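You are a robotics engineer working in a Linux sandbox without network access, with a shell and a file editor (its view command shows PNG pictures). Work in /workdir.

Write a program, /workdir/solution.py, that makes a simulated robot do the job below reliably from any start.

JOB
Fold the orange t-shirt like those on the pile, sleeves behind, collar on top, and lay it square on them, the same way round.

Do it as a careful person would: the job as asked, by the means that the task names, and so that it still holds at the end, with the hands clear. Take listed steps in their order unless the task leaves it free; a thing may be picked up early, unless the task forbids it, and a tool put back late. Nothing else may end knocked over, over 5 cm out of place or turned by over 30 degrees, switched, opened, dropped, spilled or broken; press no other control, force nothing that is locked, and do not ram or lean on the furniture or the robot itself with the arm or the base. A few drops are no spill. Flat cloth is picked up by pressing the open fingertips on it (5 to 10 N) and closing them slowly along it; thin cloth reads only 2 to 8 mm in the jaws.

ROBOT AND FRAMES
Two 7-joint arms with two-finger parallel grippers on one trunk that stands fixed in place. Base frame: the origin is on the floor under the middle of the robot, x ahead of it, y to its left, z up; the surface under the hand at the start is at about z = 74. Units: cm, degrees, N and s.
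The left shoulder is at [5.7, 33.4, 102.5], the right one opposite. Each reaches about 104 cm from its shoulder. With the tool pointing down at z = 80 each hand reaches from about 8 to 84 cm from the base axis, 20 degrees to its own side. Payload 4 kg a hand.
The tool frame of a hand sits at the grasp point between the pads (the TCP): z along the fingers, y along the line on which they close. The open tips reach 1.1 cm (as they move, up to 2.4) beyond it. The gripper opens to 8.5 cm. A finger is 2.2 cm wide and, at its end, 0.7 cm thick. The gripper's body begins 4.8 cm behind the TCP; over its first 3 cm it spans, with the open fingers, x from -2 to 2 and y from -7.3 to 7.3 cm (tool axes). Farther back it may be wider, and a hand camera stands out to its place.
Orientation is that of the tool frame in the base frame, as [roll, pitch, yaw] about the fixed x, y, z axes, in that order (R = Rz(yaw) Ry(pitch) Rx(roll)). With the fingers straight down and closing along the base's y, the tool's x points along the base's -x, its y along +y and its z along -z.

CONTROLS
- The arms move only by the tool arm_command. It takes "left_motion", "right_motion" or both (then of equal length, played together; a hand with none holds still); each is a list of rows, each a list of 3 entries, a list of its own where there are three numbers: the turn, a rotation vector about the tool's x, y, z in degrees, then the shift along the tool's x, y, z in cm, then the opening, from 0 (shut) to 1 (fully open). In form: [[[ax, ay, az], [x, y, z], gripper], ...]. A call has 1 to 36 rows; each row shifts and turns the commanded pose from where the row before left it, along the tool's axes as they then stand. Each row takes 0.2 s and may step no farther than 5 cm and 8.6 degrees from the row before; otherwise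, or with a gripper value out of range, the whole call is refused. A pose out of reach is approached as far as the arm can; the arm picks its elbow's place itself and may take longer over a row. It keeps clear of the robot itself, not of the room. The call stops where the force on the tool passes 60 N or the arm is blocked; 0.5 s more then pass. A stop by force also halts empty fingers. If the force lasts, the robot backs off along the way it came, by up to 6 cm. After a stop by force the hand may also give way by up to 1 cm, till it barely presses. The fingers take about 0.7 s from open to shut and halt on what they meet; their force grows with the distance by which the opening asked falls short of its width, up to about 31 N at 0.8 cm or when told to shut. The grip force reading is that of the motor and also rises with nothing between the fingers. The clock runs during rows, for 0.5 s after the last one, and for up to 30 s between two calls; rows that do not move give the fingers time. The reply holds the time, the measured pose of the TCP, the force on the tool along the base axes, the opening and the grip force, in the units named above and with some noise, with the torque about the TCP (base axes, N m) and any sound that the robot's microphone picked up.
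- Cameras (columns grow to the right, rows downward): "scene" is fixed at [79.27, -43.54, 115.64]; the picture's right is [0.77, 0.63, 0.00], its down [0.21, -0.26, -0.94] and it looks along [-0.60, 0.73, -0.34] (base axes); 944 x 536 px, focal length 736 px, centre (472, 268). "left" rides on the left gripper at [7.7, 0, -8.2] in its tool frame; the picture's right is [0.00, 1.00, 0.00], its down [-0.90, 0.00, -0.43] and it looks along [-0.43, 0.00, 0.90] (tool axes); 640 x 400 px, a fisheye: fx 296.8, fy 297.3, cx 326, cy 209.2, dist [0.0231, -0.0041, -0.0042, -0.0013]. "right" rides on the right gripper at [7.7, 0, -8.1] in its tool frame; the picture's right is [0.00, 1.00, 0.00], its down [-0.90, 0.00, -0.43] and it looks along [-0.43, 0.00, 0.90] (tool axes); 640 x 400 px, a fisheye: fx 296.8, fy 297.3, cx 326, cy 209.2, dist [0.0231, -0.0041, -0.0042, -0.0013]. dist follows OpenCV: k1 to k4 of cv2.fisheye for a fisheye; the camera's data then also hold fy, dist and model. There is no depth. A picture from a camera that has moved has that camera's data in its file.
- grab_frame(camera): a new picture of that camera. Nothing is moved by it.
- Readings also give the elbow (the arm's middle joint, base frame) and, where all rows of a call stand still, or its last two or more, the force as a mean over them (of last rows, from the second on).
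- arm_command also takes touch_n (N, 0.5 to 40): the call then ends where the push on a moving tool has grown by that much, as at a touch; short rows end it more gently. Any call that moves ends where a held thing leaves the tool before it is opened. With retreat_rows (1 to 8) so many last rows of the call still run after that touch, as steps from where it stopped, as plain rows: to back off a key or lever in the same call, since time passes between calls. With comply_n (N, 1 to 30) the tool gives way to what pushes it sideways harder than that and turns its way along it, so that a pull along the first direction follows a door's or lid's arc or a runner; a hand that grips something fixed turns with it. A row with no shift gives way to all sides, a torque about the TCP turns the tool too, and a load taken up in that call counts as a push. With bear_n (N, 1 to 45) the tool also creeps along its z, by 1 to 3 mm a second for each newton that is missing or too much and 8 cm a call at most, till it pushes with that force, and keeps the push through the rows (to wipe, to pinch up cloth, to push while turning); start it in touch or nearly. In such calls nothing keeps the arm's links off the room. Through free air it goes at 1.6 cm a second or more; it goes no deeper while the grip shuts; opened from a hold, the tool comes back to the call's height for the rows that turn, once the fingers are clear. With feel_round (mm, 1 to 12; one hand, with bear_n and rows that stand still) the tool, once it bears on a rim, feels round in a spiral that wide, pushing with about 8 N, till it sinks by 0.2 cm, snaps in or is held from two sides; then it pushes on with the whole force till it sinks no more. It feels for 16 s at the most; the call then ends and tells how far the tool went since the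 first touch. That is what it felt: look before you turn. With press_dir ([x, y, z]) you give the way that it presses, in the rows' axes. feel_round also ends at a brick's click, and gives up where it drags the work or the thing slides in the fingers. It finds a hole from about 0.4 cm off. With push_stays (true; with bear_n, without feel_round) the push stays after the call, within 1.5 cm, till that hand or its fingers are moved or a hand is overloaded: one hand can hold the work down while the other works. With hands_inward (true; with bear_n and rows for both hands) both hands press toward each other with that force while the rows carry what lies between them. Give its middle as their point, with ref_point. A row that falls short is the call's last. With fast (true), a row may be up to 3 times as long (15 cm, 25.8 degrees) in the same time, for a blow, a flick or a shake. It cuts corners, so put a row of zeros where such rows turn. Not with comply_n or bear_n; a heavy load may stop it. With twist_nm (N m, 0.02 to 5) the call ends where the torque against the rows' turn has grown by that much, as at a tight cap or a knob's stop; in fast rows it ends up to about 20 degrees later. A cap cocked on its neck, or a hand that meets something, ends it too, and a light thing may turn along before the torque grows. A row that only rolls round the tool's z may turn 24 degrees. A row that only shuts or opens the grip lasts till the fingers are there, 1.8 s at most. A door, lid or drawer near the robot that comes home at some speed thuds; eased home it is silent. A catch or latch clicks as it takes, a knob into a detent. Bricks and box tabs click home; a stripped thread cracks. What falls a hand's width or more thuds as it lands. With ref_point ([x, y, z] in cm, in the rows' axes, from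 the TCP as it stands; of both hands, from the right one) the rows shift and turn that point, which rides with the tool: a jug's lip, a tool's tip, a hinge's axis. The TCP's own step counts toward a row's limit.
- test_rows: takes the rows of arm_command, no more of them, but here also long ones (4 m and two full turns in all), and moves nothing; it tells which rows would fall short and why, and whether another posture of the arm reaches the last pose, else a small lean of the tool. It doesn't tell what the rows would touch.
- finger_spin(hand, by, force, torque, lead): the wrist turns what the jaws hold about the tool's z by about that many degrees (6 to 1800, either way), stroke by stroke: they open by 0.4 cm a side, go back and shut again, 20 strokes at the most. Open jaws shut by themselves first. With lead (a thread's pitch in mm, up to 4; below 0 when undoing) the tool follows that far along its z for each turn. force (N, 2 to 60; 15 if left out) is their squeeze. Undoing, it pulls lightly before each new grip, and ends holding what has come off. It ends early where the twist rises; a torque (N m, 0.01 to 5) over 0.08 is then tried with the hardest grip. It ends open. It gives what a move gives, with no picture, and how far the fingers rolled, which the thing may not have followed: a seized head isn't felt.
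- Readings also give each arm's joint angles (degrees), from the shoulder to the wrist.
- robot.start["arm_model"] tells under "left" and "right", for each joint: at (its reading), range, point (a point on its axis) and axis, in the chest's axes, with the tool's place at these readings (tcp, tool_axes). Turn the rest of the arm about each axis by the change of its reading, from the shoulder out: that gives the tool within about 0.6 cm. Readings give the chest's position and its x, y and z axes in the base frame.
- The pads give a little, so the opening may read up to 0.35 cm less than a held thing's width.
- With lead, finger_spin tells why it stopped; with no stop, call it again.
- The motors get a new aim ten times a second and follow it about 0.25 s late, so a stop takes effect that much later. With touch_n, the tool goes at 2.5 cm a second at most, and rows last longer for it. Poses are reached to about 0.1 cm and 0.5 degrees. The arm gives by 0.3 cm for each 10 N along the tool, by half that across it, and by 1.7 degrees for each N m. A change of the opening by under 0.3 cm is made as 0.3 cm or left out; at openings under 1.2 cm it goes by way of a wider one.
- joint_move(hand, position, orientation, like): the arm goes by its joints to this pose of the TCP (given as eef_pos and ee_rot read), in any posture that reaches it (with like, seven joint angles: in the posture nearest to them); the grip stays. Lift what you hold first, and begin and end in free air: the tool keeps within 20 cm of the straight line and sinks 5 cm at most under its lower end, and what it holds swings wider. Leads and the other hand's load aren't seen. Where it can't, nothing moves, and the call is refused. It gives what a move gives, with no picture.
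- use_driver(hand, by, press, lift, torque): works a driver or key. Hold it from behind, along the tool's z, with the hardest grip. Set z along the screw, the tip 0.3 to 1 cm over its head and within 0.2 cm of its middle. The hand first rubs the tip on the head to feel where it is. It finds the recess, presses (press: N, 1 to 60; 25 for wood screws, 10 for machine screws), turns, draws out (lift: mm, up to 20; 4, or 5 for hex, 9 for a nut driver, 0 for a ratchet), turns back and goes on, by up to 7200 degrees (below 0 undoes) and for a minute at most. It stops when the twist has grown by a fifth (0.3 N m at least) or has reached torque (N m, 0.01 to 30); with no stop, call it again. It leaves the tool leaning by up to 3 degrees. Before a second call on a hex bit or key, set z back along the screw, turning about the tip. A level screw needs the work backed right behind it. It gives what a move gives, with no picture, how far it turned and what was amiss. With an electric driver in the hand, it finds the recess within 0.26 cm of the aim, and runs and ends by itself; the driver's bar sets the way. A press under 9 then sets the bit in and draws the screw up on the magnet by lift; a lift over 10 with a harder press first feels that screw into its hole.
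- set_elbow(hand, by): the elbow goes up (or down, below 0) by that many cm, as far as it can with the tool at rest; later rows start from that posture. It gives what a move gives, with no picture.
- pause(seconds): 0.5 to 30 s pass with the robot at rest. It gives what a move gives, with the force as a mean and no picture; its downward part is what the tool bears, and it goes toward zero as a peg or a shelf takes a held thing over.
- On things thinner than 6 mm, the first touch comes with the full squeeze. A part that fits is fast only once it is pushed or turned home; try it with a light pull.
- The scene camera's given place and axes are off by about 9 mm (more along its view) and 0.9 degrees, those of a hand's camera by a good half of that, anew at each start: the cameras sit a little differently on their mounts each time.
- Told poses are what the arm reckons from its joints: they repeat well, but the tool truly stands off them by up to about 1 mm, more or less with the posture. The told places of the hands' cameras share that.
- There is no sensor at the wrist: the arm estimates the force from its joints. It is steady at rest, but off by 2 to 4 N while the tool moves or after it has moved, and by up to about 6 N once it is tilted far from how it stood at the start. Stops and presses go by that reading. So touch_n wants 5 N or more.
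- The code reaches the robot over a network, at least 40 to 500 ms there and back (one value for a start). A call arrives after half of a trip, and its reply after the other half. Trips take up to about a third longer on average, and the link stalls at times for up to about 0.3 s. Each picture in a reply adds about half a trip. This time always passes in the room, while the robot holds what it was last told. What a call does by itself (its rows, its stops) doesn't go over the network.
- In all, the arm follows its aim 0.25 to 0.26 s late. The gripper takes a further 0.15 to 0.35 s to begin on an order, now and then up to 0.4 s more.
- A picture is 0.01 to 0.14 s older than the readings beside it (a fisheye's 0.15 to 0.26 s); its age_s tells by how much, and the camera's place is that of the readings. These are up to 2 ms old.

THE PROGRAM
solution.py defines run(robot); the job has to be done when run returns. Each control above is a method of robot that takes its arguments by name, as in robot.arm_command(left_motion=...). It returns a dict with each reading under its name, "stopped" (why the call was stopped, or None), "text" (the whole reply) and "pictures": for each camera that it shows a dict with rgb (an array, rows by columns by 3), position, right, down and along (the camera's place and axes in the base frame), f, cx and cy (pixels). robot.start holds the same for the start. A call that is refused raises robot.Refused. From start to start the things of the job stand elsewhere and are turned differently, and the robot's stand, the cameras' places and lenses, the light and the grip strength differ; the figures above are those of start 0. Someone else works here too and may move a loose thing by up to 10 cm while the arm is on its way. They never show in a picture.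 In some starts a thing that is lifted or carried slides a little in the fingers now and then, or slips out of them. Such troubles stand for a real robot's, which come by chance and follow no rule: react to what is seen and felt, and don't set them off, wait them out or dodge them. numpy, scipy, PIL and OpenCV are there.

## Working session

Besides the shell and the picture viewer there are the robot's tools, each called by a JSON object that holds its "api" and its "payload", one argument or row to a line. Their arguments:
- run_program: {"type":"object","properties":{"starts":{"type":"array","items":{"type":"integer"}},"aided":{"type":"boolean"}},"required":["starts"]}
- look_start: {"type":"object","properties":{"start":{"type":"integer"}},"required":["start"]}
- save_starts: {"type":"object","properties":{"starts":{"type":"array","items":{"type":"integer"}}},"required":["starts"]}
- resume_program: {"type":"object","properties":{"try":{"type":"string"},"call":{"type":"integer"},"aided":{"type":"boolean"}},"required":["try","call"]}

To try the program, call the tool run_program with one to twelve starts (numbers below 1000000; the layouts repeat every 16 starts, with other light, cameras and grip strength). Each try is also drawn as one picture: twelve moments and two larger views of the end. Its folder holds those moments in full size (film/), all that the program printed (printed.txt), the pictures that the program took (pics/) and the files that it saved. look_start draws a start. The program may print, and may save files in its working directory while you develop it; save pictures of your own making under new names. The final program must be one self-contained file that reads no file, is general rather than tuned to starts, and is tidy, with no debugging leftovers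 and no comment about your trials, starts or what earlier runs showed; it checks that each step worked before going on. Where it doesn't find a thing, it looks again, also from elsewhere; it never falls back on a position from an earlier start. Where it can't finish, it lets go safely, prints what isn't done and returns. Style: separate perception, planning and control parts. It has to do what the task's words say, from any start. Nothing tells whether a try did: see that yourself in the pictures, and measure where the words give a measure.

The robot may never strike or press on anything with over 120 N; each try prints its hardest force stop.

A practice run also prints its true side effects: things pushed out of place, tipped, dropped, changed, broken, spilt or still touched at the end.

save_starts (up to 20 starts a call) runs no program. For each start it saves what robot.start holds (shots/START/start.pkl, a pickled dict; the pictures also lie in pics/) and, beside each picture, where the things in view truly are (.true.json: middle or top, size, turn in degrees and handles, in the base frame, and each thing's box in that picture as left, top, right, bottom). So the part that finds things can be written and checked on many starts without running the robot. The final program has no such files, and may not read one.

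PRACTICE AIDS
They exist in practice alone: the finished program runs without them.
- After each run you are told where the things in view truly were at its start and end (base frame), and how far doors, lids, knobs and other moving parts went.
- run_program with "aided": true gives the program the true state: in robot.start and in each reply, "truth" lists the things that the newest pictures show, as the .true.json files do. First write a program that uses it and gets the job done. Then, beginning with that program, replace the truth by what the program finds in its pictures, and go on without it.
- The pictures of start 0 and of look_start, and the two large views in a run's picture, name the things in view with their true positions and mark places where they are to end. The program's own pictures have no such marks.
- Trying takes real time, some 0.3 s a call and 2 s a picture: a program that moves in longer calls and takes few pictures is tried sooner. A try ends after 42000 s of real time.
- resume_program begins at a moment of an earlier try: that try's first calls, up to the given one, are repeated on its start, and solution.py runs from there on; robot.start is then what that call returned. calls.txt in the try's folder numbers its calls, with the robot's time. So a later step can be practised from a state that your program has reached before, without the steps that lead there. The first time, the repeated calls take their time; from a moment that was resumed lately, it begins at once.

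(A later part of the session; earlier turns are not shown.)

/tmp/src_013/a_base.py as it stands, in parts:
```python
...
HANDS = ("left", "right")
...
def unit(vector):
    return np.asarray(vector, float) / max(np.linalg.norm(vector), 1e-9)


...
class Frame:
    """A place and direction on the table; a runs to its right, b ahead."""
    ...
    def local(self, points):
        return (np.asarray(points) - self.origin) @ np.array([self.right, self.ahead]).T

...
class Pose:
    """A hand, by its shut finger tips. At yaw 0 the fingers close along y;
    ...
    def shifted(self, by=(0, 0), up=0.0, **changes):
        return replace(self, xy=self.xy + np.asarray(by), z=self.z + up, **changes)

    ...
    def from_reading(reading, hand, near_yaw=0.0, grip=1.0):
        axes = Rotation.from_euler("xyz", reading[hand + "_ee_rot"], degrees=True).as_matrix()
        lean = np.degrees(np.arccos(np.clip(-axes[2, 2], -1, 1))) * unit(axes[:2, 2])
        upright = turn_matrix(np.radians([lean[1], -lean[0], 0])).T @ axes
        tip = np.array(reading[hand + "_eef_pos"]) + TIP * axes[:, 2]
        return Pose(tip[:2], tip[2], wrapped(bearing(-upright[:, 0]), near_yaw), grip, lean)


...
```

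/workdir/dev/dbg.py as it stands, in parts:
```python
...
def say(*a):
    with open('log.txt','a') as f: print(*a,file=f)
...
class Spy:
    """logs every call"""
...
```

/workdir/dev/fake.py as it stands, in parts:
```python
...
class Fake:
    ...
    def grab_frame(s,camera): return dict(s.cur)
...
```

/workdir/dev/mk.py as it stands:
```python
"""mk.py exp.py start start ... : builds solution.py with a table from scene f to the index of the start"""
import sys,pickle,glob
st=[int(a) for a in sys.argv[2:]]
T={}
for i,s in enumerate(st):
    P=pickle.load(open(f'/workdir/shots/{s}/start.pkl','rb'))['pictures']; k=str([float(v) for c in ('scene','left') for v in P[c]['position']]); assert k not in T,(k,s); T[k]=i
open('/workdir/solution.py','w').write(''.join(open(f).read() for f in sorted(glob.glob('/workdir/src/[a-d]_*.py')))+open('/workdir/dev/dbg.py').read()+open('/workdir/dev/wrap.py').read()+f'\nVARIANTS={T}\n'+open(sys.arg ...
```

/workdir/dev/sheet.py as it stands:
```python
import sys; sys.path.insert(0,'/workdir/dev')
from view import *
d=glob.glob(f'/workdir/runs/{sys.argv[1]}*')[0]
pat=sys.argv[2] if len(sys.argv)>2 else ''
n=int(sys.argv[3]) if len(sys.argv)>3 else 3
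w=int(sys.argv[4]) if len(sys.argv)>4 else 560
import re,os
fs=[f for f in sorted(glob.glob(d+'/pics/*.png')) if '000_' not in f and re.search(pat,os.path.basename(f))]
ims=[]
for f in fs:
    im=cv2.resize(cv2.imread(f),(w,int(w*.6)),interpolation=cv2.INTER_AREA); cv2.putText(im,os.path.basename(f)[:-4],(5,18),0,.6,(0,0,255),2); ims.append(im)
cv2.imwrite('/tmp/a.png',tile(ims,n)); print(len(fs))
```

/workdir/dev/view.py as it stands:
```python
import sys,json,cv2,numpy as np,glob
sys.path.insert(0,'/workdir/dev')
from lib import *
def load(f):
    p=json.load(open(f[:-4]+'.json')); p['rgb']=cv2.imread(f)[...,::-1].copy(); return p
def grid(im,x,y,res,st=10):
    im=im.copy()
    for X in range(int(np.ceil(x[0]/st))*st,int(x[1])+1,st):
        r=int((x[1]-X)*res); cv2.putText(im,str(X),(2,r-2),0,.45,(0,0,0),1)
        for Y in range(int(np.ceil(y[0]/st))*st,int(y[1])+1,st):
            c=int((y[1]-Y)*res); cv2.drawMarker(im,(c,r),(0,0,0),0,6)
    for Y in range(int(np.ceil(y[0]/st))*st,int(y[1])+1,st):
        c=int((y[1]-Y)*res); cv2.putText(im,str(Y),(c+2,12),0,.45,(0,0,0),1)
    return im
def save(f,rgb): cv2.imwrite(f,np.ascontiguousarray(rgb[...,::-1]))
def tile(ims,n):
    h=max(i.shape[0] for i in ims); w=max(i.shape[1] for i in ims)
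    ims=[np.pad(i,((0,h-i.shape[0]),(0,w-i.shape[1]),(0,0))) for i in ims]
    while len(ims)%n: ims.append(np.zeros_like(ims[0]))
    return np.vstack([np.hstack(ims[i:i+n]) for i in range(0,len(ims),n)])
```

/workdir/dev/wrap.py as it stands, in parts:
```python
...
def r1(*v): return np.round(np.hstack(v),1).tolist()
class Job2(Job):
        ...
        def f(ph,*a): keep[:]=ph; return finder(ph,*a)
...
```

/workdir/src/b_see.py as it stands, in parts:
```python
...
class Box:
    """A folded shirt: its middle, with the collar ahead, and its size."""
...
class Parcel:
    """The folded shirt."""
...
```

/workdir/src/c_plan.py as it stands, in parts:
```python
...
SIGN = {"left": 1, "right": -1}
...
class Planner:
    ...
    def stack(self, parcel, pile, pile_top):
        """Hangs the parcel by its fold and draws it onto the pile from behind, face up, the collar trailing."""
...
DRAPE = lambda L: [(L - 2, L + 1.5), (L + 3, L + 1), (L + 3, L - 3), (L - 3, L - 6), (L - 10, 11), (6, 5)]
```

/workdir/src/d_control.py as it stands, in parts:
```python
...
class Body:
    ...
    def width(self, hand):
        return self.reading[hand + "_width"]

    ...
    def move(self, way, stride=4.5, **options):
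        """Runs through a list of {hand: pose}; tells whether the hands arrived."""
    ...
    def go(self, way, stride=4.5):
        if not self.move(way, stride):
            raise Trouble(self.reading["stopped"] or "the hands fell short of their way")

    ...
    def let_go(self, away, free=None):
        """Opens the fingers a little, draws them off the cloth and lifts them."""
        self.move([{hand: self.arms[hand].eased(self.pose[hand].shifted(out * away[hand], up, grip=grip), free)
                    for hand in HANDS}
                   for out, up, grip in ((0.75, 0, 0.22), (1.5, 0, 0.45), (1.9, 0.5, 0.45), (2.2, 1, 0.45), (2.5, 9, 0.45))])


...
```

View /tmp/a.png

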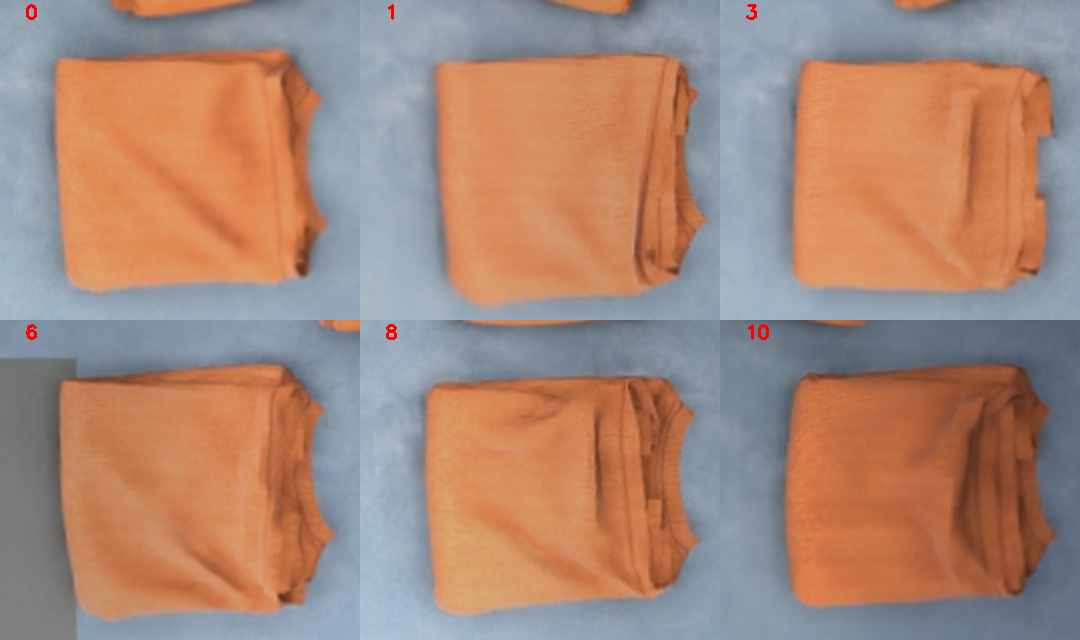

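```bash
cd /workdir && grep -E "^h heap|^c parcel" runs/015_start6/log.txt; sed -n 64,70p runs/015_start6/calls.txt | cut -c1-60; tail -12 runs/015_start6/moves.txt | cut -c1-200 | grep -E "^(68|69) "; cat > dev/r1.py <<'E'
def setup(V): pass
def run(robot):
  try:
    global STACK,DRAPE
    STACK=(1.2,.5,2.6); DRAPE=lambda L:[(L-2,L+1.5),(L+2.5,L+1),(L+1,L-1.5),(L-3,L-3.5),(L-9,14.5),(7,9),(3.5,4.5)]
    R=Spy(robot); job=Job2(R); b=job.body
    c=job.planner.stack(Parcel(None,Box(Frame(np.array([42.9,-4.2]),-85.9),19.9,22.3)),Box(Frame(np.array([68.1,-21.1]),16.9),18,21.9),77.6)
    for h in HANDS: b.pose[h]=Pose.from_reading(robot.start,h,c.grips[h].yaw,0)
    for i,w in enumerate(c.way):
        b.go([w],c.stride); R.grab_frame(camera='scene'); t=R.truth['shirt']
        m=(b.pose['left'].tip+b.pose['right'].tip)/2; f=Frame(m[:2],b.pose['left'].yaw-90)
        say(i,[r1(f.local(p[:2]),p[2]-m[2]) for p in t['own_corners']+[t['neck']]])
    b.let_go(c.away,c.free)
  except Exception:
    import traceback; say(traceback.format_exc())
E
python3 dev/mk.py dev/r1.py 6
```

```text
h heap [46.4, -2.1, 74.0, 43.8, -34.7] Table(near=np.float64(18.0), right=np.float64(-38.83333333333333)) pile [68.0, -20.9, 16.1, 18.0, 21.8, 77.7]
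c parcel [42.9, -4.2, -85.9, 19.9, 22.3] area 417
64 166.7 s arm_command
65 168.1 s arm_command
66 168.6 s grab_frame
67 169.3 s grab_frame
68 171.6 s arm_command
69 174.4 s arm_command
70 182.7 s arm_command
68 arm_command 171.6 l:[34.37, 5.06, 80.62] F[-0.9, -1.5, 0.3] w4.25 q[44, 31, -7, 119, 23, 27, -75] r:[50.18, 6.2, 80.6] F[-0.3, 1.2, 0.1] w4.21 q[35, 56, -9, 62, 3, 69, -38]
69 arm_command 174.4 l:[34.46, 4.79, 77.06] F[-1.0, -1.7, 10.4] w0.43 q[48, 36, -3, 121, 26, 19, -78] r:[50.33, 6.37, 77.15] F[2.0, 1.6, 9.6] w0.68 q[35, 59, -9, 63, 4, 64, -38]
```

{"api": "resume_program", "payload": {
  "try": "015_start6",
  "call": 69,
  "aided": true
}}

```text
start 6: the program ran to its end; ended at 188 s after 9 calls; force stops 0; side effects: shop tee is still touched; picture: runs/016_start6/film.png
truly, at the start (base frame, cm): orange t-shirt middle [35.7, -12.6, 74.9], its own corners (two of the hem, then the upper outer ends) [[38.5, -10.8, 74.8], [45.6, -2.5, 75.5], [45.4, -34.4, 74.1], [45.3, -5.2, 74.8]], the middle of its top edge [47.8, -8.7, 74.2], 46% lying open; h letter block middle [48.6, -48.0, 77.1], turned -99.0 degrees; o letter block middle [40.8, -48.0, 77.1], turned -109.0 degrees; e letter block middle [48.6, -55.5, 77.1], turned -95.0 degrees; r letter block middle [40.8, -55.5, 77.1], turned 83.0 degrees; w letter block middle [33.0, -48.0, 77.1], turned -88.0 degrees; p letter block middle [33.0, -55.5, 77.1], turned -75.0 degrees; e letter block middle [48.6, -63.0, 77.1], turned -83.0 degrees; r letter block middle [40.8, -63.0, 77.1], turned -82.0 degrees; stepped sign base middle [59.0, -63.0, 78.1], turned -90.0 degrees; e letter block middle [33.0, -63.0, 77.1], turned 96.0 degrees; t letter block middle [48.6, -70.5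, 77.1], turned -92.0 degrees; folded orange t-shirt middle [68.3, -21.0, 77.1], turned -74.0 degrees; folded orange t-shirt middle [69.2, -19.8, 75.0], turned -76.0 degrees; leaflet middle [80.9, -63.0, 87.3], turned -90.0 degrees
truly, at the end (base frame, cm): orange t-shirt middle [77.0, -18.7, 91.9], its own corners (two of the hem, then the upper outer ends) [[74.0, -11.3, 82.4], [78.3, -24.0, 82.3], [75.9, -16.2, 87.6], [77.4, -20.9, 86.3]], the middle of its top edge [78.4, -18.9, 80.0], 9% lying open; folded orange t-shirt middle [68.3, -21.0, 77.1], turned -74.0 degrees; folded orange t-shirt middle [69.2, -19.8, 75.0], turned -76.0 degrees; leaflet middle [80.9, -63.0, 87.3], turned -90.0 degrees
```

```bash
cd /workdir && cat runs/016_start6/log.txt | cut -c1-200; python3 dev/sheet.py 016 scene 2 800
```

```text
0 [[-4.8, -16.7, -2.1], [3.5, -17.6, -2.6], [-4.1, -10.2, -2.3], [4.8, -8.9, -1.9], [0.7, -18.6, -2.8]]
1 [[-4.7, -11.9, -10.3], [3.3, -12.9, -10.6], [-4.1, -5.2, -10.1], [4.9, -4.5, -9.1], [0.5, -13.7, -10.8]]
2 [[-5.6, -2.5, -17.8], [4.0, -3.1, -18.5], [-3.6, 0.6, -12.8], [5.0, -1.0, -11.6], [0.7, -3.7, -18.8]]
3 [[-6.7, -1.2, -18.1], [5.5, -1.2, -18.8], [-3.0, 0.3, -13.2], [4.6, -0.2, -12.9], [1.1, 0.9, -21.2]]
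Traceback (most recent call last):
  File "solution.py", line 1085, in run
    b.go([w],c.stride); R.grab_frame(camera='scene'); t=R.truth['shirt']
    ~~~~^^^^^^^^^^^^^^
  File "solution.py", line 872, in go
    raise Trouble(self.reading["stopped"] or "the hands fell short of their way")
<run_path>.Trouble: the hands fell short of their way

4
```

View /tmp/a.png

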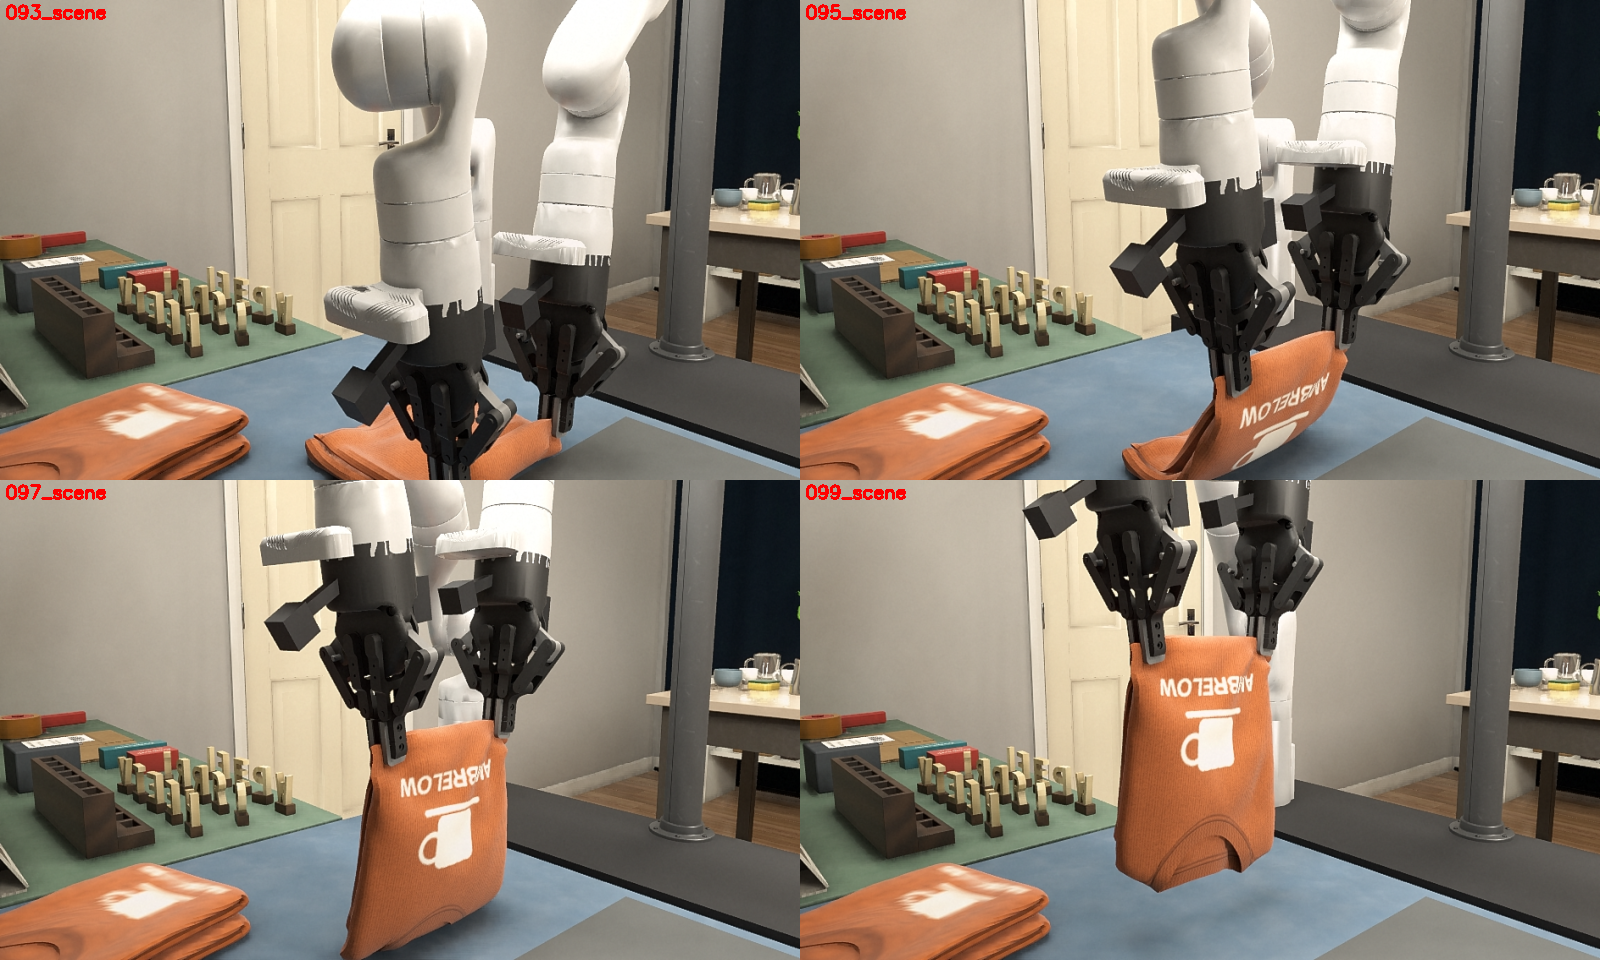

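```bash
cd /workdir && tail -1 runs/016_start6/moves.txt | cut -c1-220; cat > dev/r1.py <<'E'
def setup(V): pass
def run(robot):
  try:
    global STACK,DRAPE
    STACK=(1.2,.5,2.6); DRAPE=lambda L:[(L-2,L+1.5),(L+2.5,L+1),(L+1,L-1.5),(L-3,L-3.5),(L-9,14.5),(7,9),(3.5,4.5)]
    R=Spy(robot); job=Job2(R); b=job.body
    c=job.planner.stack(Parcel(None,Box(Frame(np.array([42.9,-4.2]),-85.9),19.9,22.3)),Box(Frame(np.array([68.1,-21.1]),16.9),18,21.9),77.6)
    for h in HANDS: b.pose[h]=Pose.from_reading(robot.start,h,c.grips[h].yaw,0)
    for i,j in ((0,6),(6,7),(7,8),(8,9),(9,10),(10,12)):
        b.move(c.way[i:j]+[c.way[j-1]],c.stride); R.grab_frame(camera='scene'); t=R.truth['shirt']
        m=(b.pose['left'].tip+b.pose['right'].tip)/2; f=Frame(m[:2],b.pose['left'].yaw-90)
        say(i,[r1(f.local(p[:2]),p[2]-m[2]) for p in t['own_corners']+[t['neck']]])
    b.let_go(c.away,c.free); R.grab_frame(camera='scene')
  except Exception:
    import traceback; say(traceback.format_exc())
E
python3 dev/mk.py dev/r1.py 6
```

```text
9 arm_command 188.2 l:[73.69, -10.63, 102.41] F[0.5, -0.9, 0.1] w0.4 q[31, 55, -23, 34, 34, 65, 27] r:[78.7, -26.17, 103.0] F[0.5, 3.8, 0.5] w0.61 q[1, 49, 4, 38, -17, 76, -70]
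```

{"api": "resume_program", "payload": {
  "try": "015_start6",
  "call": 69,
  "aided": true
}}

```text
start 6: the program ran to its end; ended at 197 s after 14 calls; force stops 0; side effects: none; picture: runs/017_start6/film.png
truly, at the start (base frame, cm): orange t-shirt middle [35.7, -12.6, 74.9], its own corners (two of the hem, then the upper outer ends) [[38.5, -10.8, 74.8], [45.6, -2.5, 75.5], [45.4, -34.4, 74.1], [45.3, -5.2, 74.8]], the middle of its top edge [47.8, -8.7, 74.2], 46% lying open; h letter block middle [48.6, -48.0, 77.1], turned -99.0 degrees; o letter block middle [40.8, -48.0, 77.1], turned -109.0 degrees; e letter block middle [48.6, -55.5, 77.1], turned -95.0 degrees; r letter block middle [40.8, -55.5, 77.1], turned 83.0 degrees; w letter block middle [33.0, -48.0, 77.1], turned -88.0 degrees; p letter block middle [33.0, -55.5, 77.1], turned -75.0 degrees; e letter block middle [48.6, -63.0, 77.1], turned -83.0 degrees; r letter block middle [40.8, -63.0, 77.1], turned -82.0 degrees; stepped sign base middle [59.0, -63.0, 78.1], turned -90.0 degrees; e letter block middle [33.0, -63.0, 77.1], turned 96.0 degrees; t letter block middle [48.6, -70.5, 77.1], turned -92.0 degrees; folded orange t-shirt middle [68.3, -21.0, 77.1], turned -74.0 degrees; folded orange t-shirt middle [69.2, -19.8, 75.0], turned -76.0 degrees; leaflet middle [80.9, -63.0, 87.3], turned -90.0 degrees
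truly, at the end (base frame, cm): orange t-shirt middle [67.3, -21.8, 79.3], its own corners (two of the hem, then the upper outer ends) [[71.1, -10.0, 78.7], [77.4, -26.1, 79.0], [72.2, -18.4, 80.2], [72.2, -21.0, 78.6]], the middle of its top edge [79.2, -19.5, 78.3], 32% lying open; folded orange t-shirt middle [68.2, -21.0, 77.1], turned -74.0 degrees; folded orange t-shirt middle [69.2, -19.8, 75.0], turned -76.0 degrees; h letter block middle [48.6, -48.0, 77.1], turned -99.0 degrees; o letter block middle [40.8, -48.0, 77.1], turned -109.0 degrees; e letter block middle [48.6, -55.5, 77.1], turned -95.0 degrees; r letter block middle [40.8, -55.5, 77.1], turned 83.0 degrees; stepped sign base middle [59.0, -63.0, 78.1], turned -90.0 degrees; w letter block middle [33.0, -48.0, 77.1], turned -88.0 degrees; e letter block middle [48.6, -63.0, 77.1], turned -83.0 degrees; leaflet middle [80.9, -63.0, 87.3], turned -90.0 degrees; p letter block middle [33.0, -55.5, 77.1], turned -75.0 degrees; r letter block middle [40.8, -63.0, 77.1], turned -82.0 degrees; t letter block middle [48.6, -70.5, 77.1], turned -92.0 degrees; e letter block middle [33.0, -63.0, 77.1], turned 96.0 degrees
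```

```bash
cd /workdir && cat runs/017_start6/log.txt | cut -c1-200; python3 - <<'E'
import sys; sys.path.insert(0,'/workdir/dev')
from view import *
fs=sorted(glob.glob('runs/017_start6/pics/*_scene.png'))[1:]
ims=[cv2.imread(f)[60:,:480] for f in fs if not '000' in f][-6:]
cv2.imwrite('/tmp/a.png',tile(ims,3))
E
```

```text
0 [[-7.5, -0.2, -18.4], [5.4, 0.6, -18.6], [-2.5, -0.1, -13.1], [2.3, 0.3, -14.5], [0.7, 2.2, -20.6]]
6 [[-8.2, -0.9, -17.9], [5.2, -0.3, -19.1], [-2.9, -0.9, -13.3], [1.5, -1.1, -14.6], [-0.5, 0.9, -20.7]]
7 [[-8.2, 0.2, -17.7], [5.4, 3.3, -17.9], [-1.5, -0.5, -14.3], [1.6, -0.9, -14.7], [-0.1, 3.6, -20.5]]
8 [[-8.6, 5.8, -13.5], [6.7, 7.9, -13.5], [-1.5, 4.4, -12.2], [1.1, 2.7, -13.2], [1.0, 10.4, -17.3]]
9 [[-9.4, 10.8, -7.6], [7.2, 13.1, -8.0], [-1.3, 10.2, -6.2], [1.0, 8.9, -7.9], [1.6, 16.3, -11.0]]
10 [[-9.7, 14.4, -0.9], [7.5, 15.8, -0.6], [-1.3, 13.1, 0.7], [1.2, 12.5, -0.9], [1.8, 19.7, -1.3]]
let go call 12 [0.36, 0.61]
```

View /tmp/a.png

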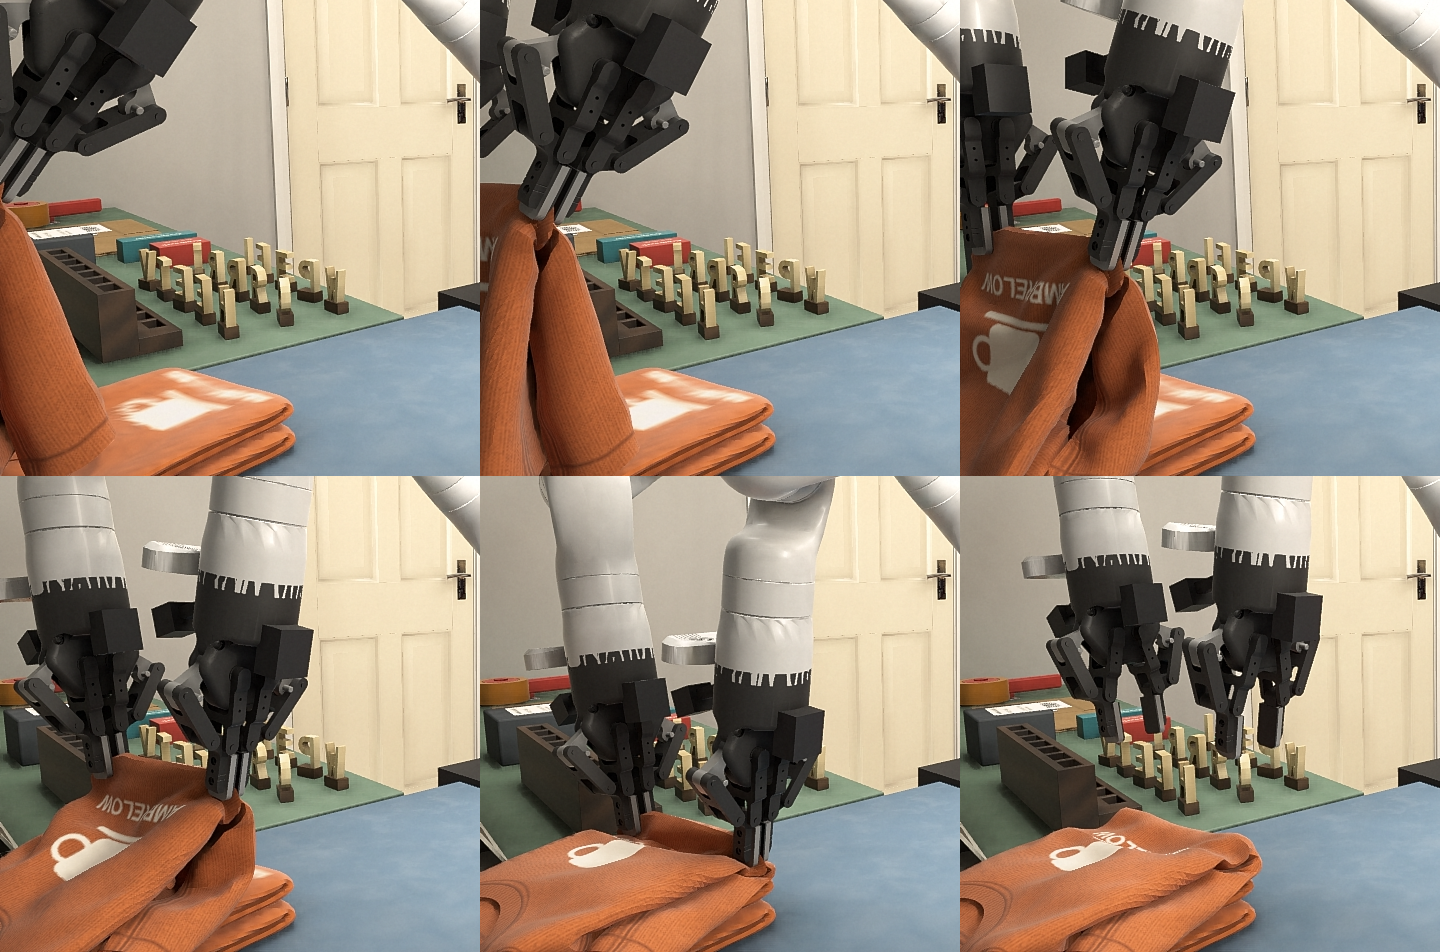

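```bash
cd /workdir && cat > dev/r2.py <<'E'
def setup(V): pass
def run(robot):
  try:
    global STACK,DRAPE
    STACK=(1.9,.6,2); DRAPE=lambda L:[(L-2,L+1.5),(L+2.5,L+1),(L+1,L-1.5),(L-3,L-3.5),(L-9,14.5),(7,9),(3.5,4.5)]
    R=Spy(robot); job=Job2(R); b=job.body
    c=job.planner.stack(Parcel(None,Box(Frame(np.array([42.2,10.4]),91.1-180),21.1,21.6)),Box(Frame(np.array([68.1,-21.1]),16.9),18,21.9),77.6)
    for h in HANDS: b.pose[h]=Pose.from_reading(robot.start,h,c.grips[h].yaw,0)
    for i,(d,hh) in enumerate(((1, 3), (3, 11), (7, 19), (10, 26))):
        c.way[i]={h:b.pose[h].shifted([0,d-1.9],hh) for h in HANDS}
    for i,j in ((0,4),(4,6),(6,8),(8,9),(9,10),(10,12)):
        b.move(c.way[i:j]+[c.way[j-1]],c.stride); R.grab_frame(camera='scene'); t=R.truth['shirt']
        m=(b.pose['left'].tip+b.pose['right'].tip)/2; f=Frame(m[:2],b.pose['left'].yaw-90)
        say(i,[r1(f.local(p[:2]),p[2]-m[2]) for p in t['own_corners']+[t['neck']]])
    b.let_go(c.away,c.free); R.grab_frame(camera='scene')
  except Exception:
    import traceback; say(traceback.format_exc())
E
python3 dev/mk.py dev/r2.py 6
```

```text
(no output)
```

{"api": "resume_program", "payload": {
  "try": "013_start6",
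  "call": 69,
  "aided": true
}}

```text
start 6: the program ran to its end; ended at 203 s after 14 calls; force stops 0; side effects: none; picture: runs/018_start6/film.png
truly, at the start (base frame, cm): orange t-shirt middle [35.7, -12.6, 74.9], its own corners (two of the hem, then the upper outer ends) [[38.5, -10.8, 74.8], [45.6, -2.5, 75.5], [45.4, -34.4, 74.1], [45.3, -5.2, 74.8]], the middle of its top edge [47.8, -8.7, 74.2], 46% lying open; h letter block middle [48.6, -48.0, 77.1], turned -99.0 degrees; o letter block middle [40.8, -48.0, 77.1], turned -109.0 degrees; e letter block middle [48.6, -55.5, 77.1], turned -95.0 degrees; r letter block middle [40.8, -55.5, 77.1], turned 83.0 degrees; w letter block middle [33.0, -48.0, 77.1], turned -88.0 degrees; p letter block middle [33.0, -55.5, 77.1], turned -75.0 degrees; e letter block middle [48.6, -63.0, 77.1], turned -83.0 degrees; r letter block middle [40.8, -63.0, 77.1], turned -82.0 degrees; stepped sign base middle [59.0, -63.0, 78.1], turned -90.0 degrees; e letter block middle [33.0, -63.0, 77.1], turned 96.0 degrees; t letter block middle [48.6, -70.5, 77.1], turned -92.0 degrees; folded orange t-shirt middle [68.3, -21.0, 77.1], turned -74.0 degrees; folded orange t-shirt middle [69.2, -19.8, 75.0], turned -76.0 degrees; leaflet middle [80.9, -63.0, 87.3], turned -90.0 degrees
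truly, at the end (base frame, cm): orange t-shirt middle [66.4, -22.5, 79.2], its own corners (two of the hem, then the upper outer ends) [[71.8, -17.6, 79.1], [75.5, -25.4, 78.9], [72.8, -19.7, 79.5], [68.4, -20.4, 79.3]], the middle of its top edge [78.2, -20.1, 78.3], 32% lying open; folded orange t-shirt middle [68.3, -21.0, 77.1], turned -74.0 degrees; folded orange t-shirt middle [69.2, -19.8, 75.0], turned -76.0 degrees; h letter block middle [48.6, -48.0, 77.1], turned -99.0 degrees; o letter block middle [40.8, -48.0, 77.1], turned -109.0 degrees; e letter block middle [48.6, -55.5, 77.1], turned -95.0 degrees; r letter block middle [40.8, -55.5, 77.1], turned 83.0 degrees; stepped sign base middle [59.0, -63.0, 78.1], turned -90.0 degrees; w letter block middle [33.0, -48.0, 77.1], turned -88.0 degrees; e letter block middle [48.6, -63.0, 77.1], turned -83.0 degrees; leaflet middle [80.9, -63.0, 87.3], turned -90.0 degrees; p letter block middle [33.0, -55.5, 77.1], turned -75.0 degrees; r letter block middle [40.8, -63.0, 77.1], turned -82.0 degrees; t letter block middle [48.6, -70.5, 77.1], turned -92.0 degrees; e letter block middle [33.0, -63.0, 77.1], turned 96.0 degrees
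```

```bash
cd /workdir && cat runs/018_start6/log.txt | cut -c1-200; python3 - <<'E'
import sys; sys.path.insert(0,'/workdir/dev')
from view import *
fs=sorted(glob.glob('runs/018_start6/pics/*_scene.png'))[1:]
ims=[cv2.imread(f)[160:,:400] for f in fs if not '000' in f][-6:]
cv2.imwrite('/tmp/a.png',tile(ims,3))
E
```

```text
0 [[-2.4, 0.2, -15.0], [5.0, 0.5, -15.9], [-0.9, 2.0, -14.3], [0.4, 0.2, -9.5], [1.2, 4.0, -19.4]]
4 [[-2.5, 1.0, -14.8], [5.2, 2.2, -15.9], [-0.9, 2.7, -14.1], [-0.1, 0.7, -10.2], [1.1, 5.2, -18.8]]
6 [[-2.5, 0.2, -14.9], [5.2, 1.1, -16.0], [-1.0, 2.0, -14.2], [-0.1, 0.1, -10.2], [1.2, 4.3, -19.0]]
8 [[-2.3, 4.2, -13.1], [5.2, 6.6, -13.4], [-0.8, 5.2, -13.2], [-0.4, 1.5, -10.7], [1.4, 10.6, -15.9]]
9 [[-2.3, 9.7, -7.5], [5.6, 11.9, -8.0], [-0.7, 10.7, -7.5], [-0.8, 5.7, -7.3], [1.6, 16.5, -9.6]]
10 [[-2.4, 13.7, -0.5], [6.0, 15.3, -0.7], [-0.2, 14.2, 0.0], [-0.7, 9.7, -0.3], [1.6, 19.3, -1.3]]
let go call 12 [0.65, 0.72]
```

View /tmp/a.png

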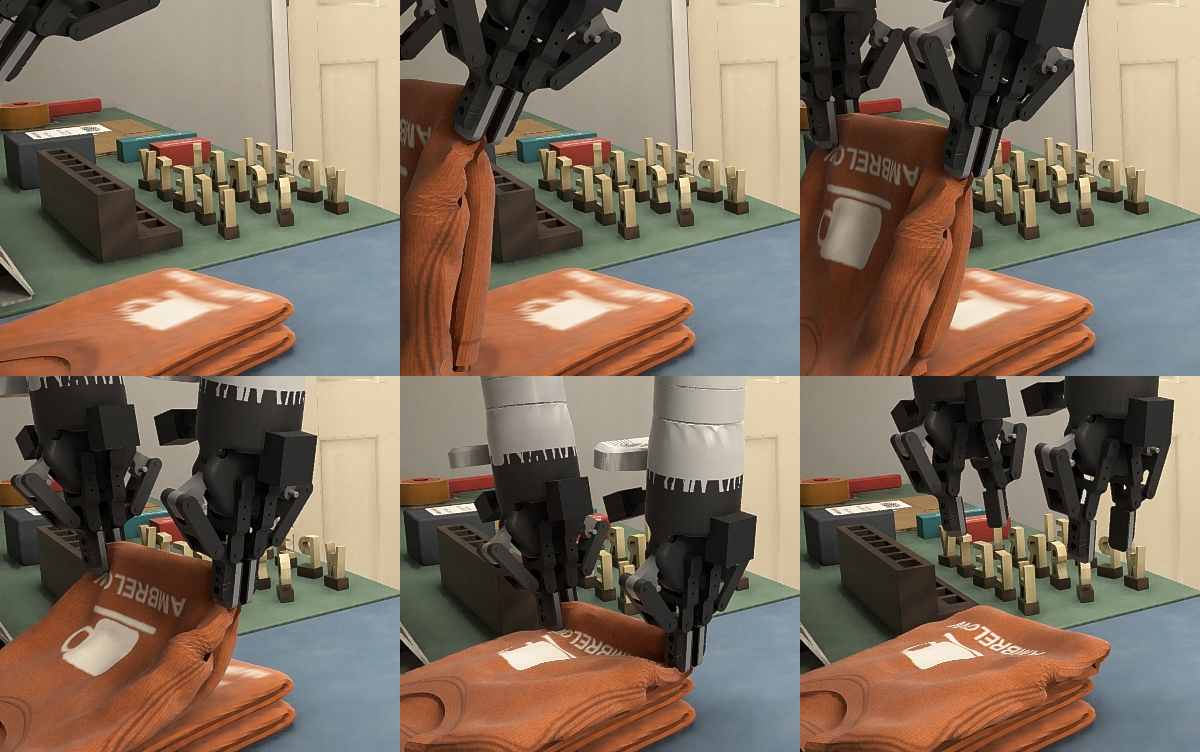

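```bash
cd /workdir && cat > dev/r3_base.py <<'E'
def setup(V): pass
def run(robot):
  try:
    global STACK,DRAPE
    inset,opening,shift,dz,spread=P
    STACK=(inset,opening,2.6); DRAPE=lambda L:[(L-2,L+1.5),(L+2.5,L+1),(L+1,L-1.5),(L-3,L-3.5),(L-9,14.5),(7,9),(3.5,4.5)]
    R=Spy(robot); job=Job2(R); b=job.body
    c=job.planner.stack(Parcel(None,Box(Frame(np.array([42.9,-4.2]),-85.9),19.9,22.3)),Box(Frame(np.array([68.1,-21.1]),16.9),18,21.9),77.6)
    for h in HANDS: b.pose[h]=Pose.from_reading(robot.start,h,c.grips[h].yaw,1)
    g={h:p.shifted(up=dz) for h,p in c.grips.items()}
    b.go([{h:p.shifted(up=4) for h,p in g.items()}]*3)
    if shift: b.go([g,g]+[{h:p.shifted([0,-shift*k/4],grip=opening*(1-k/4)) for h,p in g.items()} for k in (1,2,3,4,4,4,4)],2)
    else: b.go([g,g,{h:p.shifted(grip=0) for h,p in g.items()}],2)
    say(P,[(b.width(h),b.reading[h+'_force'][2]) for h in HANDS])
    way=[{h:w[h].shifted(spread*s*unit(w['left'].xy-w['right'].xy)*(0<i<11)) for h,s in SIGN.items()} for i,w in enumerate(c.way)]
    for i,j in ((0,4),(4,12)):
        b.move(way[i:j]+[way[j-1]],c.stride); R.grab_frame(camera='scene'); t=R.truth['shirt']
        m=(b.pose['left'].tip+b.pose['right'].tip)/2; f=Frame(m[:2],b.pose['left'].yaw-90)
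        say(i,[r1(f.local(p[:2]),p[2]-m[2]) for p in t['own_corners']+[t['neck']]])
    b.let_go(c.away,c.free)
  except Exception:
    import traceback; say(traceback.format_exc())
E
cat > dev/rv.sh <<'E'
cd /workdir; (echo "P=$1"; cat dev/r3_base.py) > dev/r3.py; python3 dev/mk.py dev/r3.py 6
E
bash dev/rv.sh "(0.3,.4,0,0,0)"
```

```text
(no output)
```

{"api": "resume_program", "payload": {
  "try": "015_start6",
  "call": 67,
  "aided": true
}}

```text
start 6: the program ran to its end; ended at 189 s after 7 calls; force stops 0; side effects: none; picture: runs/019_start6/film.png
truly, at the start (base frame, cm): orange t-shirt middle [35.7, -12.6, 74.9], its own corners (two of the hem, then the upper outer ends) [[38.5, -10.8, 74.8], [45.6, -2.5, 75.5], [45.4, -34.4, 74.1], [45.3, -5.2, 74.8]], the middle of its top edge [47.8, -8.7, 74.2], 46% lying open; h letter block middle [48.6, -48.0, 77.1], turned -99.0 degrees; o letter block middle [40.8, -48.0, 77.1], turned -109.0 degrees; e letter block middle [48.6, -55.5, 77.1], turned -95.0 degrees; r letter block middle [40.8, -55.5, 77.1], turned 83.0 degrees; w letter block middle [33.0, -48.0, 77.1], turned -88.0 degrees; p letter block middle [33.0, -55.5, 77.1], turned -75.0 degrees; e letter block middle [48.6, -63.0, 77.1], turned -83.0 degrees; r letter block middle [40.8, -63.0, 77.1], turned -82.0 degrees; stepped sign base middle [59.0, -63.0, 78.1], turned -90.0 degrees; e letter block middle [33.0, -63.0, 77.1], turned 96.0 degrees; t letter block middle [48.6, -70.5, 77.1], turned -92.0 degrees; folded orange t-shirt middle [68.3, -21.0, 77.1], turned -74.0 degrees; folded orange t-shirt middle [69.2, -19.8, 75.0], turned -76.0 degrees; leaflet middle [80.9, -63.0, 87.3], turned -90.0 degrees
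truly, at the end (base frame, cm): orange t-shirt middle [69.2, -22.0, 79.3], its own corners (two of the hem, then the upper outer ends) [[73.0, -11.7, 78.6], [79.5, -26.4, 78.2], [78.6, -23.1, 79.1], [74.4, -22.1, 79.5]], the middle of its top edge [79.6, -17.6, 77.5], 33% lying open; folded orange t-shirt middle [68.3, -21.0, 77.1], turned -74.0 degrees; folded orange t-shirt middle [69.2, -19.8, 75.0], turned -76.0 degrees; h letter block middle [48.6, -48.0, 77.1], turned -99.0 degrees; o letter block middle [40.8, -48.0, 77.1], turned -109.0 degrees; e letter block middle [48.6, -55.5, 77.1], turned -95.0 degrees; r letter block middle [40.8, -55.5, 77.1], turned 83.0 degrees; stepped sign base middle [59.0, -63.0, 78.1], turned -90.0 degrees; w letter block middle [33.0, -48.0, 77.1], turned -88.0 degrees; e letter block middle [48.6, -63.0, 77.1], turned -83.0 degrees; leaflet middle [80.9, -63.0, 87.3], turned -90.0 degrees; p letter block middle [33.0, -55.5, 77.1], turned -75.0 degrees; r letter block middle [40.8, -63.0, 77.1], turned -82.0 degrees; t letter block middle [48.6, -70.5, 77.1], turned -92.0 degrees; e letter block middle [33.0, -63.0, 77.1], turned 96.0 degrees
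```

```bash
cd /workdir && bash dev/rv.sh "(0.2,.55,2.0,0,0)"
```

```text
(no output)
```

{"api": "resume_program", "payload": {
  "try": "015_start6",
  "call": 67,
  "aided": true
}}

```text
start 6: the program ran to its end; ended at 189 s after 7 calls; force stops 0; side effects: none; picture: runs/020_start6/film.png
truly, at the start (base frame, cm): orange t-shirt middle [35.7, -12.6, 74.9], its own corners (two of the hem, then the upper outer ends) [[38.5, -10.8, 74.8], [45.6, -2.5, 75.5], [45.4, -34.4, 74.1], [45.3, -5.2, 74.8]], the middle of its top edge [47.8, -8.7, 74.2], 46% lying open; h letter block middle [48.6, -48.0, 77.1], turned -99.0 degrees; o letter block middle [40.8, -48.0, 77.1], turned -109.0 degrees; e letter block middle [48.6, -55.5, 77.1], turned -95.0 degrees; r letter block middle [40.8, -55.5, 77.1], turned 83.0 degrees; w letter block middle [33.0, -48.0, 77.1], turned -88.0 degrees; p letter block middle [33.0, -55.5, 77.1], turned -75.0 degrees; e letter block middle [48.6, -63.0, 77.1], turned -83.0 degrees; r letter block middle [40.8, -63.0, 77.1], turned -82.0 degrees; stepped sign base middle [59.0, -63.0, 78.1], turned -90.0 degrees; e letter block middle [33.0, -63.0, 77.1], turned 96.0 degrees; t letter block middle [48.6, -70.5, 77.1], turned -92.0 degrees; folded orange t-shirt middle [68.3, -21.0, 77.1], turned -74.0 degrees; folded orange t-shirt middle [69.2, -19.8, 75.0], turned -76.0 degrees; leaflet middle [80.9, -63.0, 87.3], turned -90.0 degrees
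truly, at the end (base frame, cm): orange t-shirt middle [67.4, -21.9, 79.5], its own corners (two of the hem, then the upper outer ends) [[71.7, -12.6, 79.0], [76.5, -26.1, 78.9], [72.8, -18.4, 80.1], [72.5, -22.3, 78.9]], the middle of its top edge [78.7, -18.7, 78.3], 31% lying open; folded orange t-shirt middle [68.3, -21.0, 77.1], turned -74.0 degrees; folded orange t-shirt middle [69.2, -19.8, 75.0], turned -76.0 degrees; h letter block middle [48.6, -48.0, 77.1], turned -99.0 degrees; o letter block middle [40.8, -48.0, 77.1], turned -109.0 degrees; e letter block middle [48.6, -55.5, 77.1], turned -95.0 degrees; r letter block middle [40.8, -55.5, 77.1], turned 83.0 degrees; stepped sign base middle [59.0, -63.0, 78.1], turned -90.0 degrees; w letter block middle [33.0, -48.0, 77.1], turned -88.0 degrees; e letter block middle [48.6, -63.0, 77.1], turned -83.0 degrees; leaflet middle [80.9, -63.0, 87.3], turned -90.0 degrees; p letter block middle [33.0, -55.5, 77.1], turned -75.0 degrees; r letter block middle [40.8, -63.0, 77.1], turned -82.0 degrees; t letter block middle [48.6, -70.5, 77.1], turned -92.0 degrees; e letter block middle [33.0, -63.0, 77.1], turned 96.0 degrees
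```

```bash
cd /workdir && bash dev/rv.sh "(2.2,.75,0,0,0)"
```

```text
(no output)
```

{"api": "resume_program", "payload": {
  "try": "015_start6",
  "call": 67,
  "aided": true
}}

```text
start 6: the program ran to its end; ended at 190 s after 7 calls; force stops 0; side effects: none; picture: runs/021_start6/film.png
truly, at the start (base frame, cm): orange t-shirt middle [35.7, -12.6, 74.9], its own corners (two of the hem, then the upper outer ends) [[38.5, -10.8, 74.8], [45.6, -2.5, 75.5], [45.4, -34.4, 74.1], [45.3, -5.2, 74.8]], the middle of its top edge [47.8, -8.7, 74.2], 46% lying open; h letter block middle [48.6, -48.0, 77.1], turned -99.0 degrees; o letter block middle [40.8, -48.0, 77.1], turned -109.0 degrees; e letter block middle [48.6, -55.5, 77.1], turned -95.0 degrees; r letter block middle [40.8, -55.5, 77.1], turned 83.0 degrees; w letter block middle [33.0, -48.0, 77.1], turned -88.0 degrees; p letter block middle [33.0, -55.5, 77.1], turned -75.0 degrees; e letter block middle [48.6, -63.0, 77.1], turned -83.0 degrees; r letter block middle [40.8, -63.0, 77.1], turned -82.0 degrees; stepped sign base middle [59.0, -63.0, 78.1], turned -90.0 degrees; e letter block middle [33.0, -63.0, 77.1], turned 96.0 degrees; t letter block middle [48.6, -70.5, 77.1], turned -92.0 degrees; folded orange t-shirt middle [68.3, -21.0, 77.1], turned -74.0 degrees; folded orange t-shirt middle [69.2, -19.8, 75.0], turned -76.0 degrees; leaflet middle [80.9, -63.0, 87.3], turned -90.0 degrees
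truly, at the end (base frame, cm): orange t-shirt middle [64.5, -22.2, 79.6], its own corners (two of the hem, then the upper outer ends) [[69.0, -14.4, 79.1], [74.3, -24.4, 78.6], [69.9, -19.5, 79.5], [67.9, -25.4, 79.0]], the middle of its top edge [76.0, -17.7, 78.3], 29% lying open; folded orange t-shirt middle [68.3, -21.0, 77.1], turned -74.0 degrees; folded orange t-shirt middle [69.2, -19.8, 75.0], turned -76.0 degrees; h letter block middle [48.6, -48.0, 77.1], turned -99.0 degrees; o letter block middle [40.8, -48.0, 77.1], turned -109.0 degrees; e letter block middle [48.6, -55.5, 77.1], turned -95.0 degrees; r letter block middle [40.8, -55.5, 77.1], turned 83.0 degrees; stepped sign base middle [59.0, -63.0, 78.1], turned -90.0 degrees; w letter block middle [33.0, -48.0, 77.1], turned -88.0 degrees; e letter block middle [48.6, -63.0, 77.1], turned -83.0 degrees; leaflet middle [80.9, -63.0, 87.3], turned -90.0 degrees; p letter block middle [33.0, -55.5, 77.1], turned -75.0 degrees; r letter block middle [40.8, -63.0, 77.1], turned -82.0 degrees; t letter block middle [48.6, -70.5, 77.1], turned -92.0 degrees; e letter block middle [33.0, -63.0, 77.1], turned 96.0 degrees
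```

```bash
cd /workdir && cat runs/0{19,20,21}_start6/log.txt | cut -c1-200
```

```text
(0.3, 0.4, 0, 0, 0) [(0.25, 10.0), (0.22, 10.3)]
0 [[-6.9, -1.5, -18.8], [8.3, -3.3, -20.1], [-0.4, 0.3, -17.0], [3.9, -0.5, -13.5], [-0.4, 1.0, -21.6]]
4 [[-7.6, 15.9, -1.0], [8.2, 17.9, -1.4], [4.7, 18.0, -0.5], [2.7, 14.3, 0.0], [-0.3, 20.6, -2.4]]
let go call 6 [0.22, 0.22]
(0.2, 0.55, 2.0, 0, 0) [(0.4, 11.7), (0.72, 8.7)]
0 [[-5.5, -1.2, -18.4], [5.7, -1.4, -18.9], [-2.7, 1.1, -13.2], [5.0, -0.6, -12.6], [1.1, 0.7, -20.6]]
4 [[-7.0, 14.3, -0.5], [7.4, 15.0, -0.7], [-1.2, 13.8, 0.5], [2.5, 12.4, -0.6], [1.0, 19.5, -1.3]]
let go call 6 [0.32, 0.65]
(2.2, 0.75, 0, 0, 0) [(0.79, 9.4), (0.76, 9.5)]
0 [[-5.4, -2.2, -15.2], [4.7, -2.2, -16.6], [-3.8, 0.4, -10.0], [4.8, -1.1, -8.6], [0.0, -0.3, -18.9]]
4 [[-6.0, 11.2, -0.4], [5.0, 13.4, -1.0], [-1.0, 10.5, 0.0], [4.0, 7.0, -0.6], [-0.7, 17.3, -1.3]]
let go call 6 [0.72, 0.72]
```

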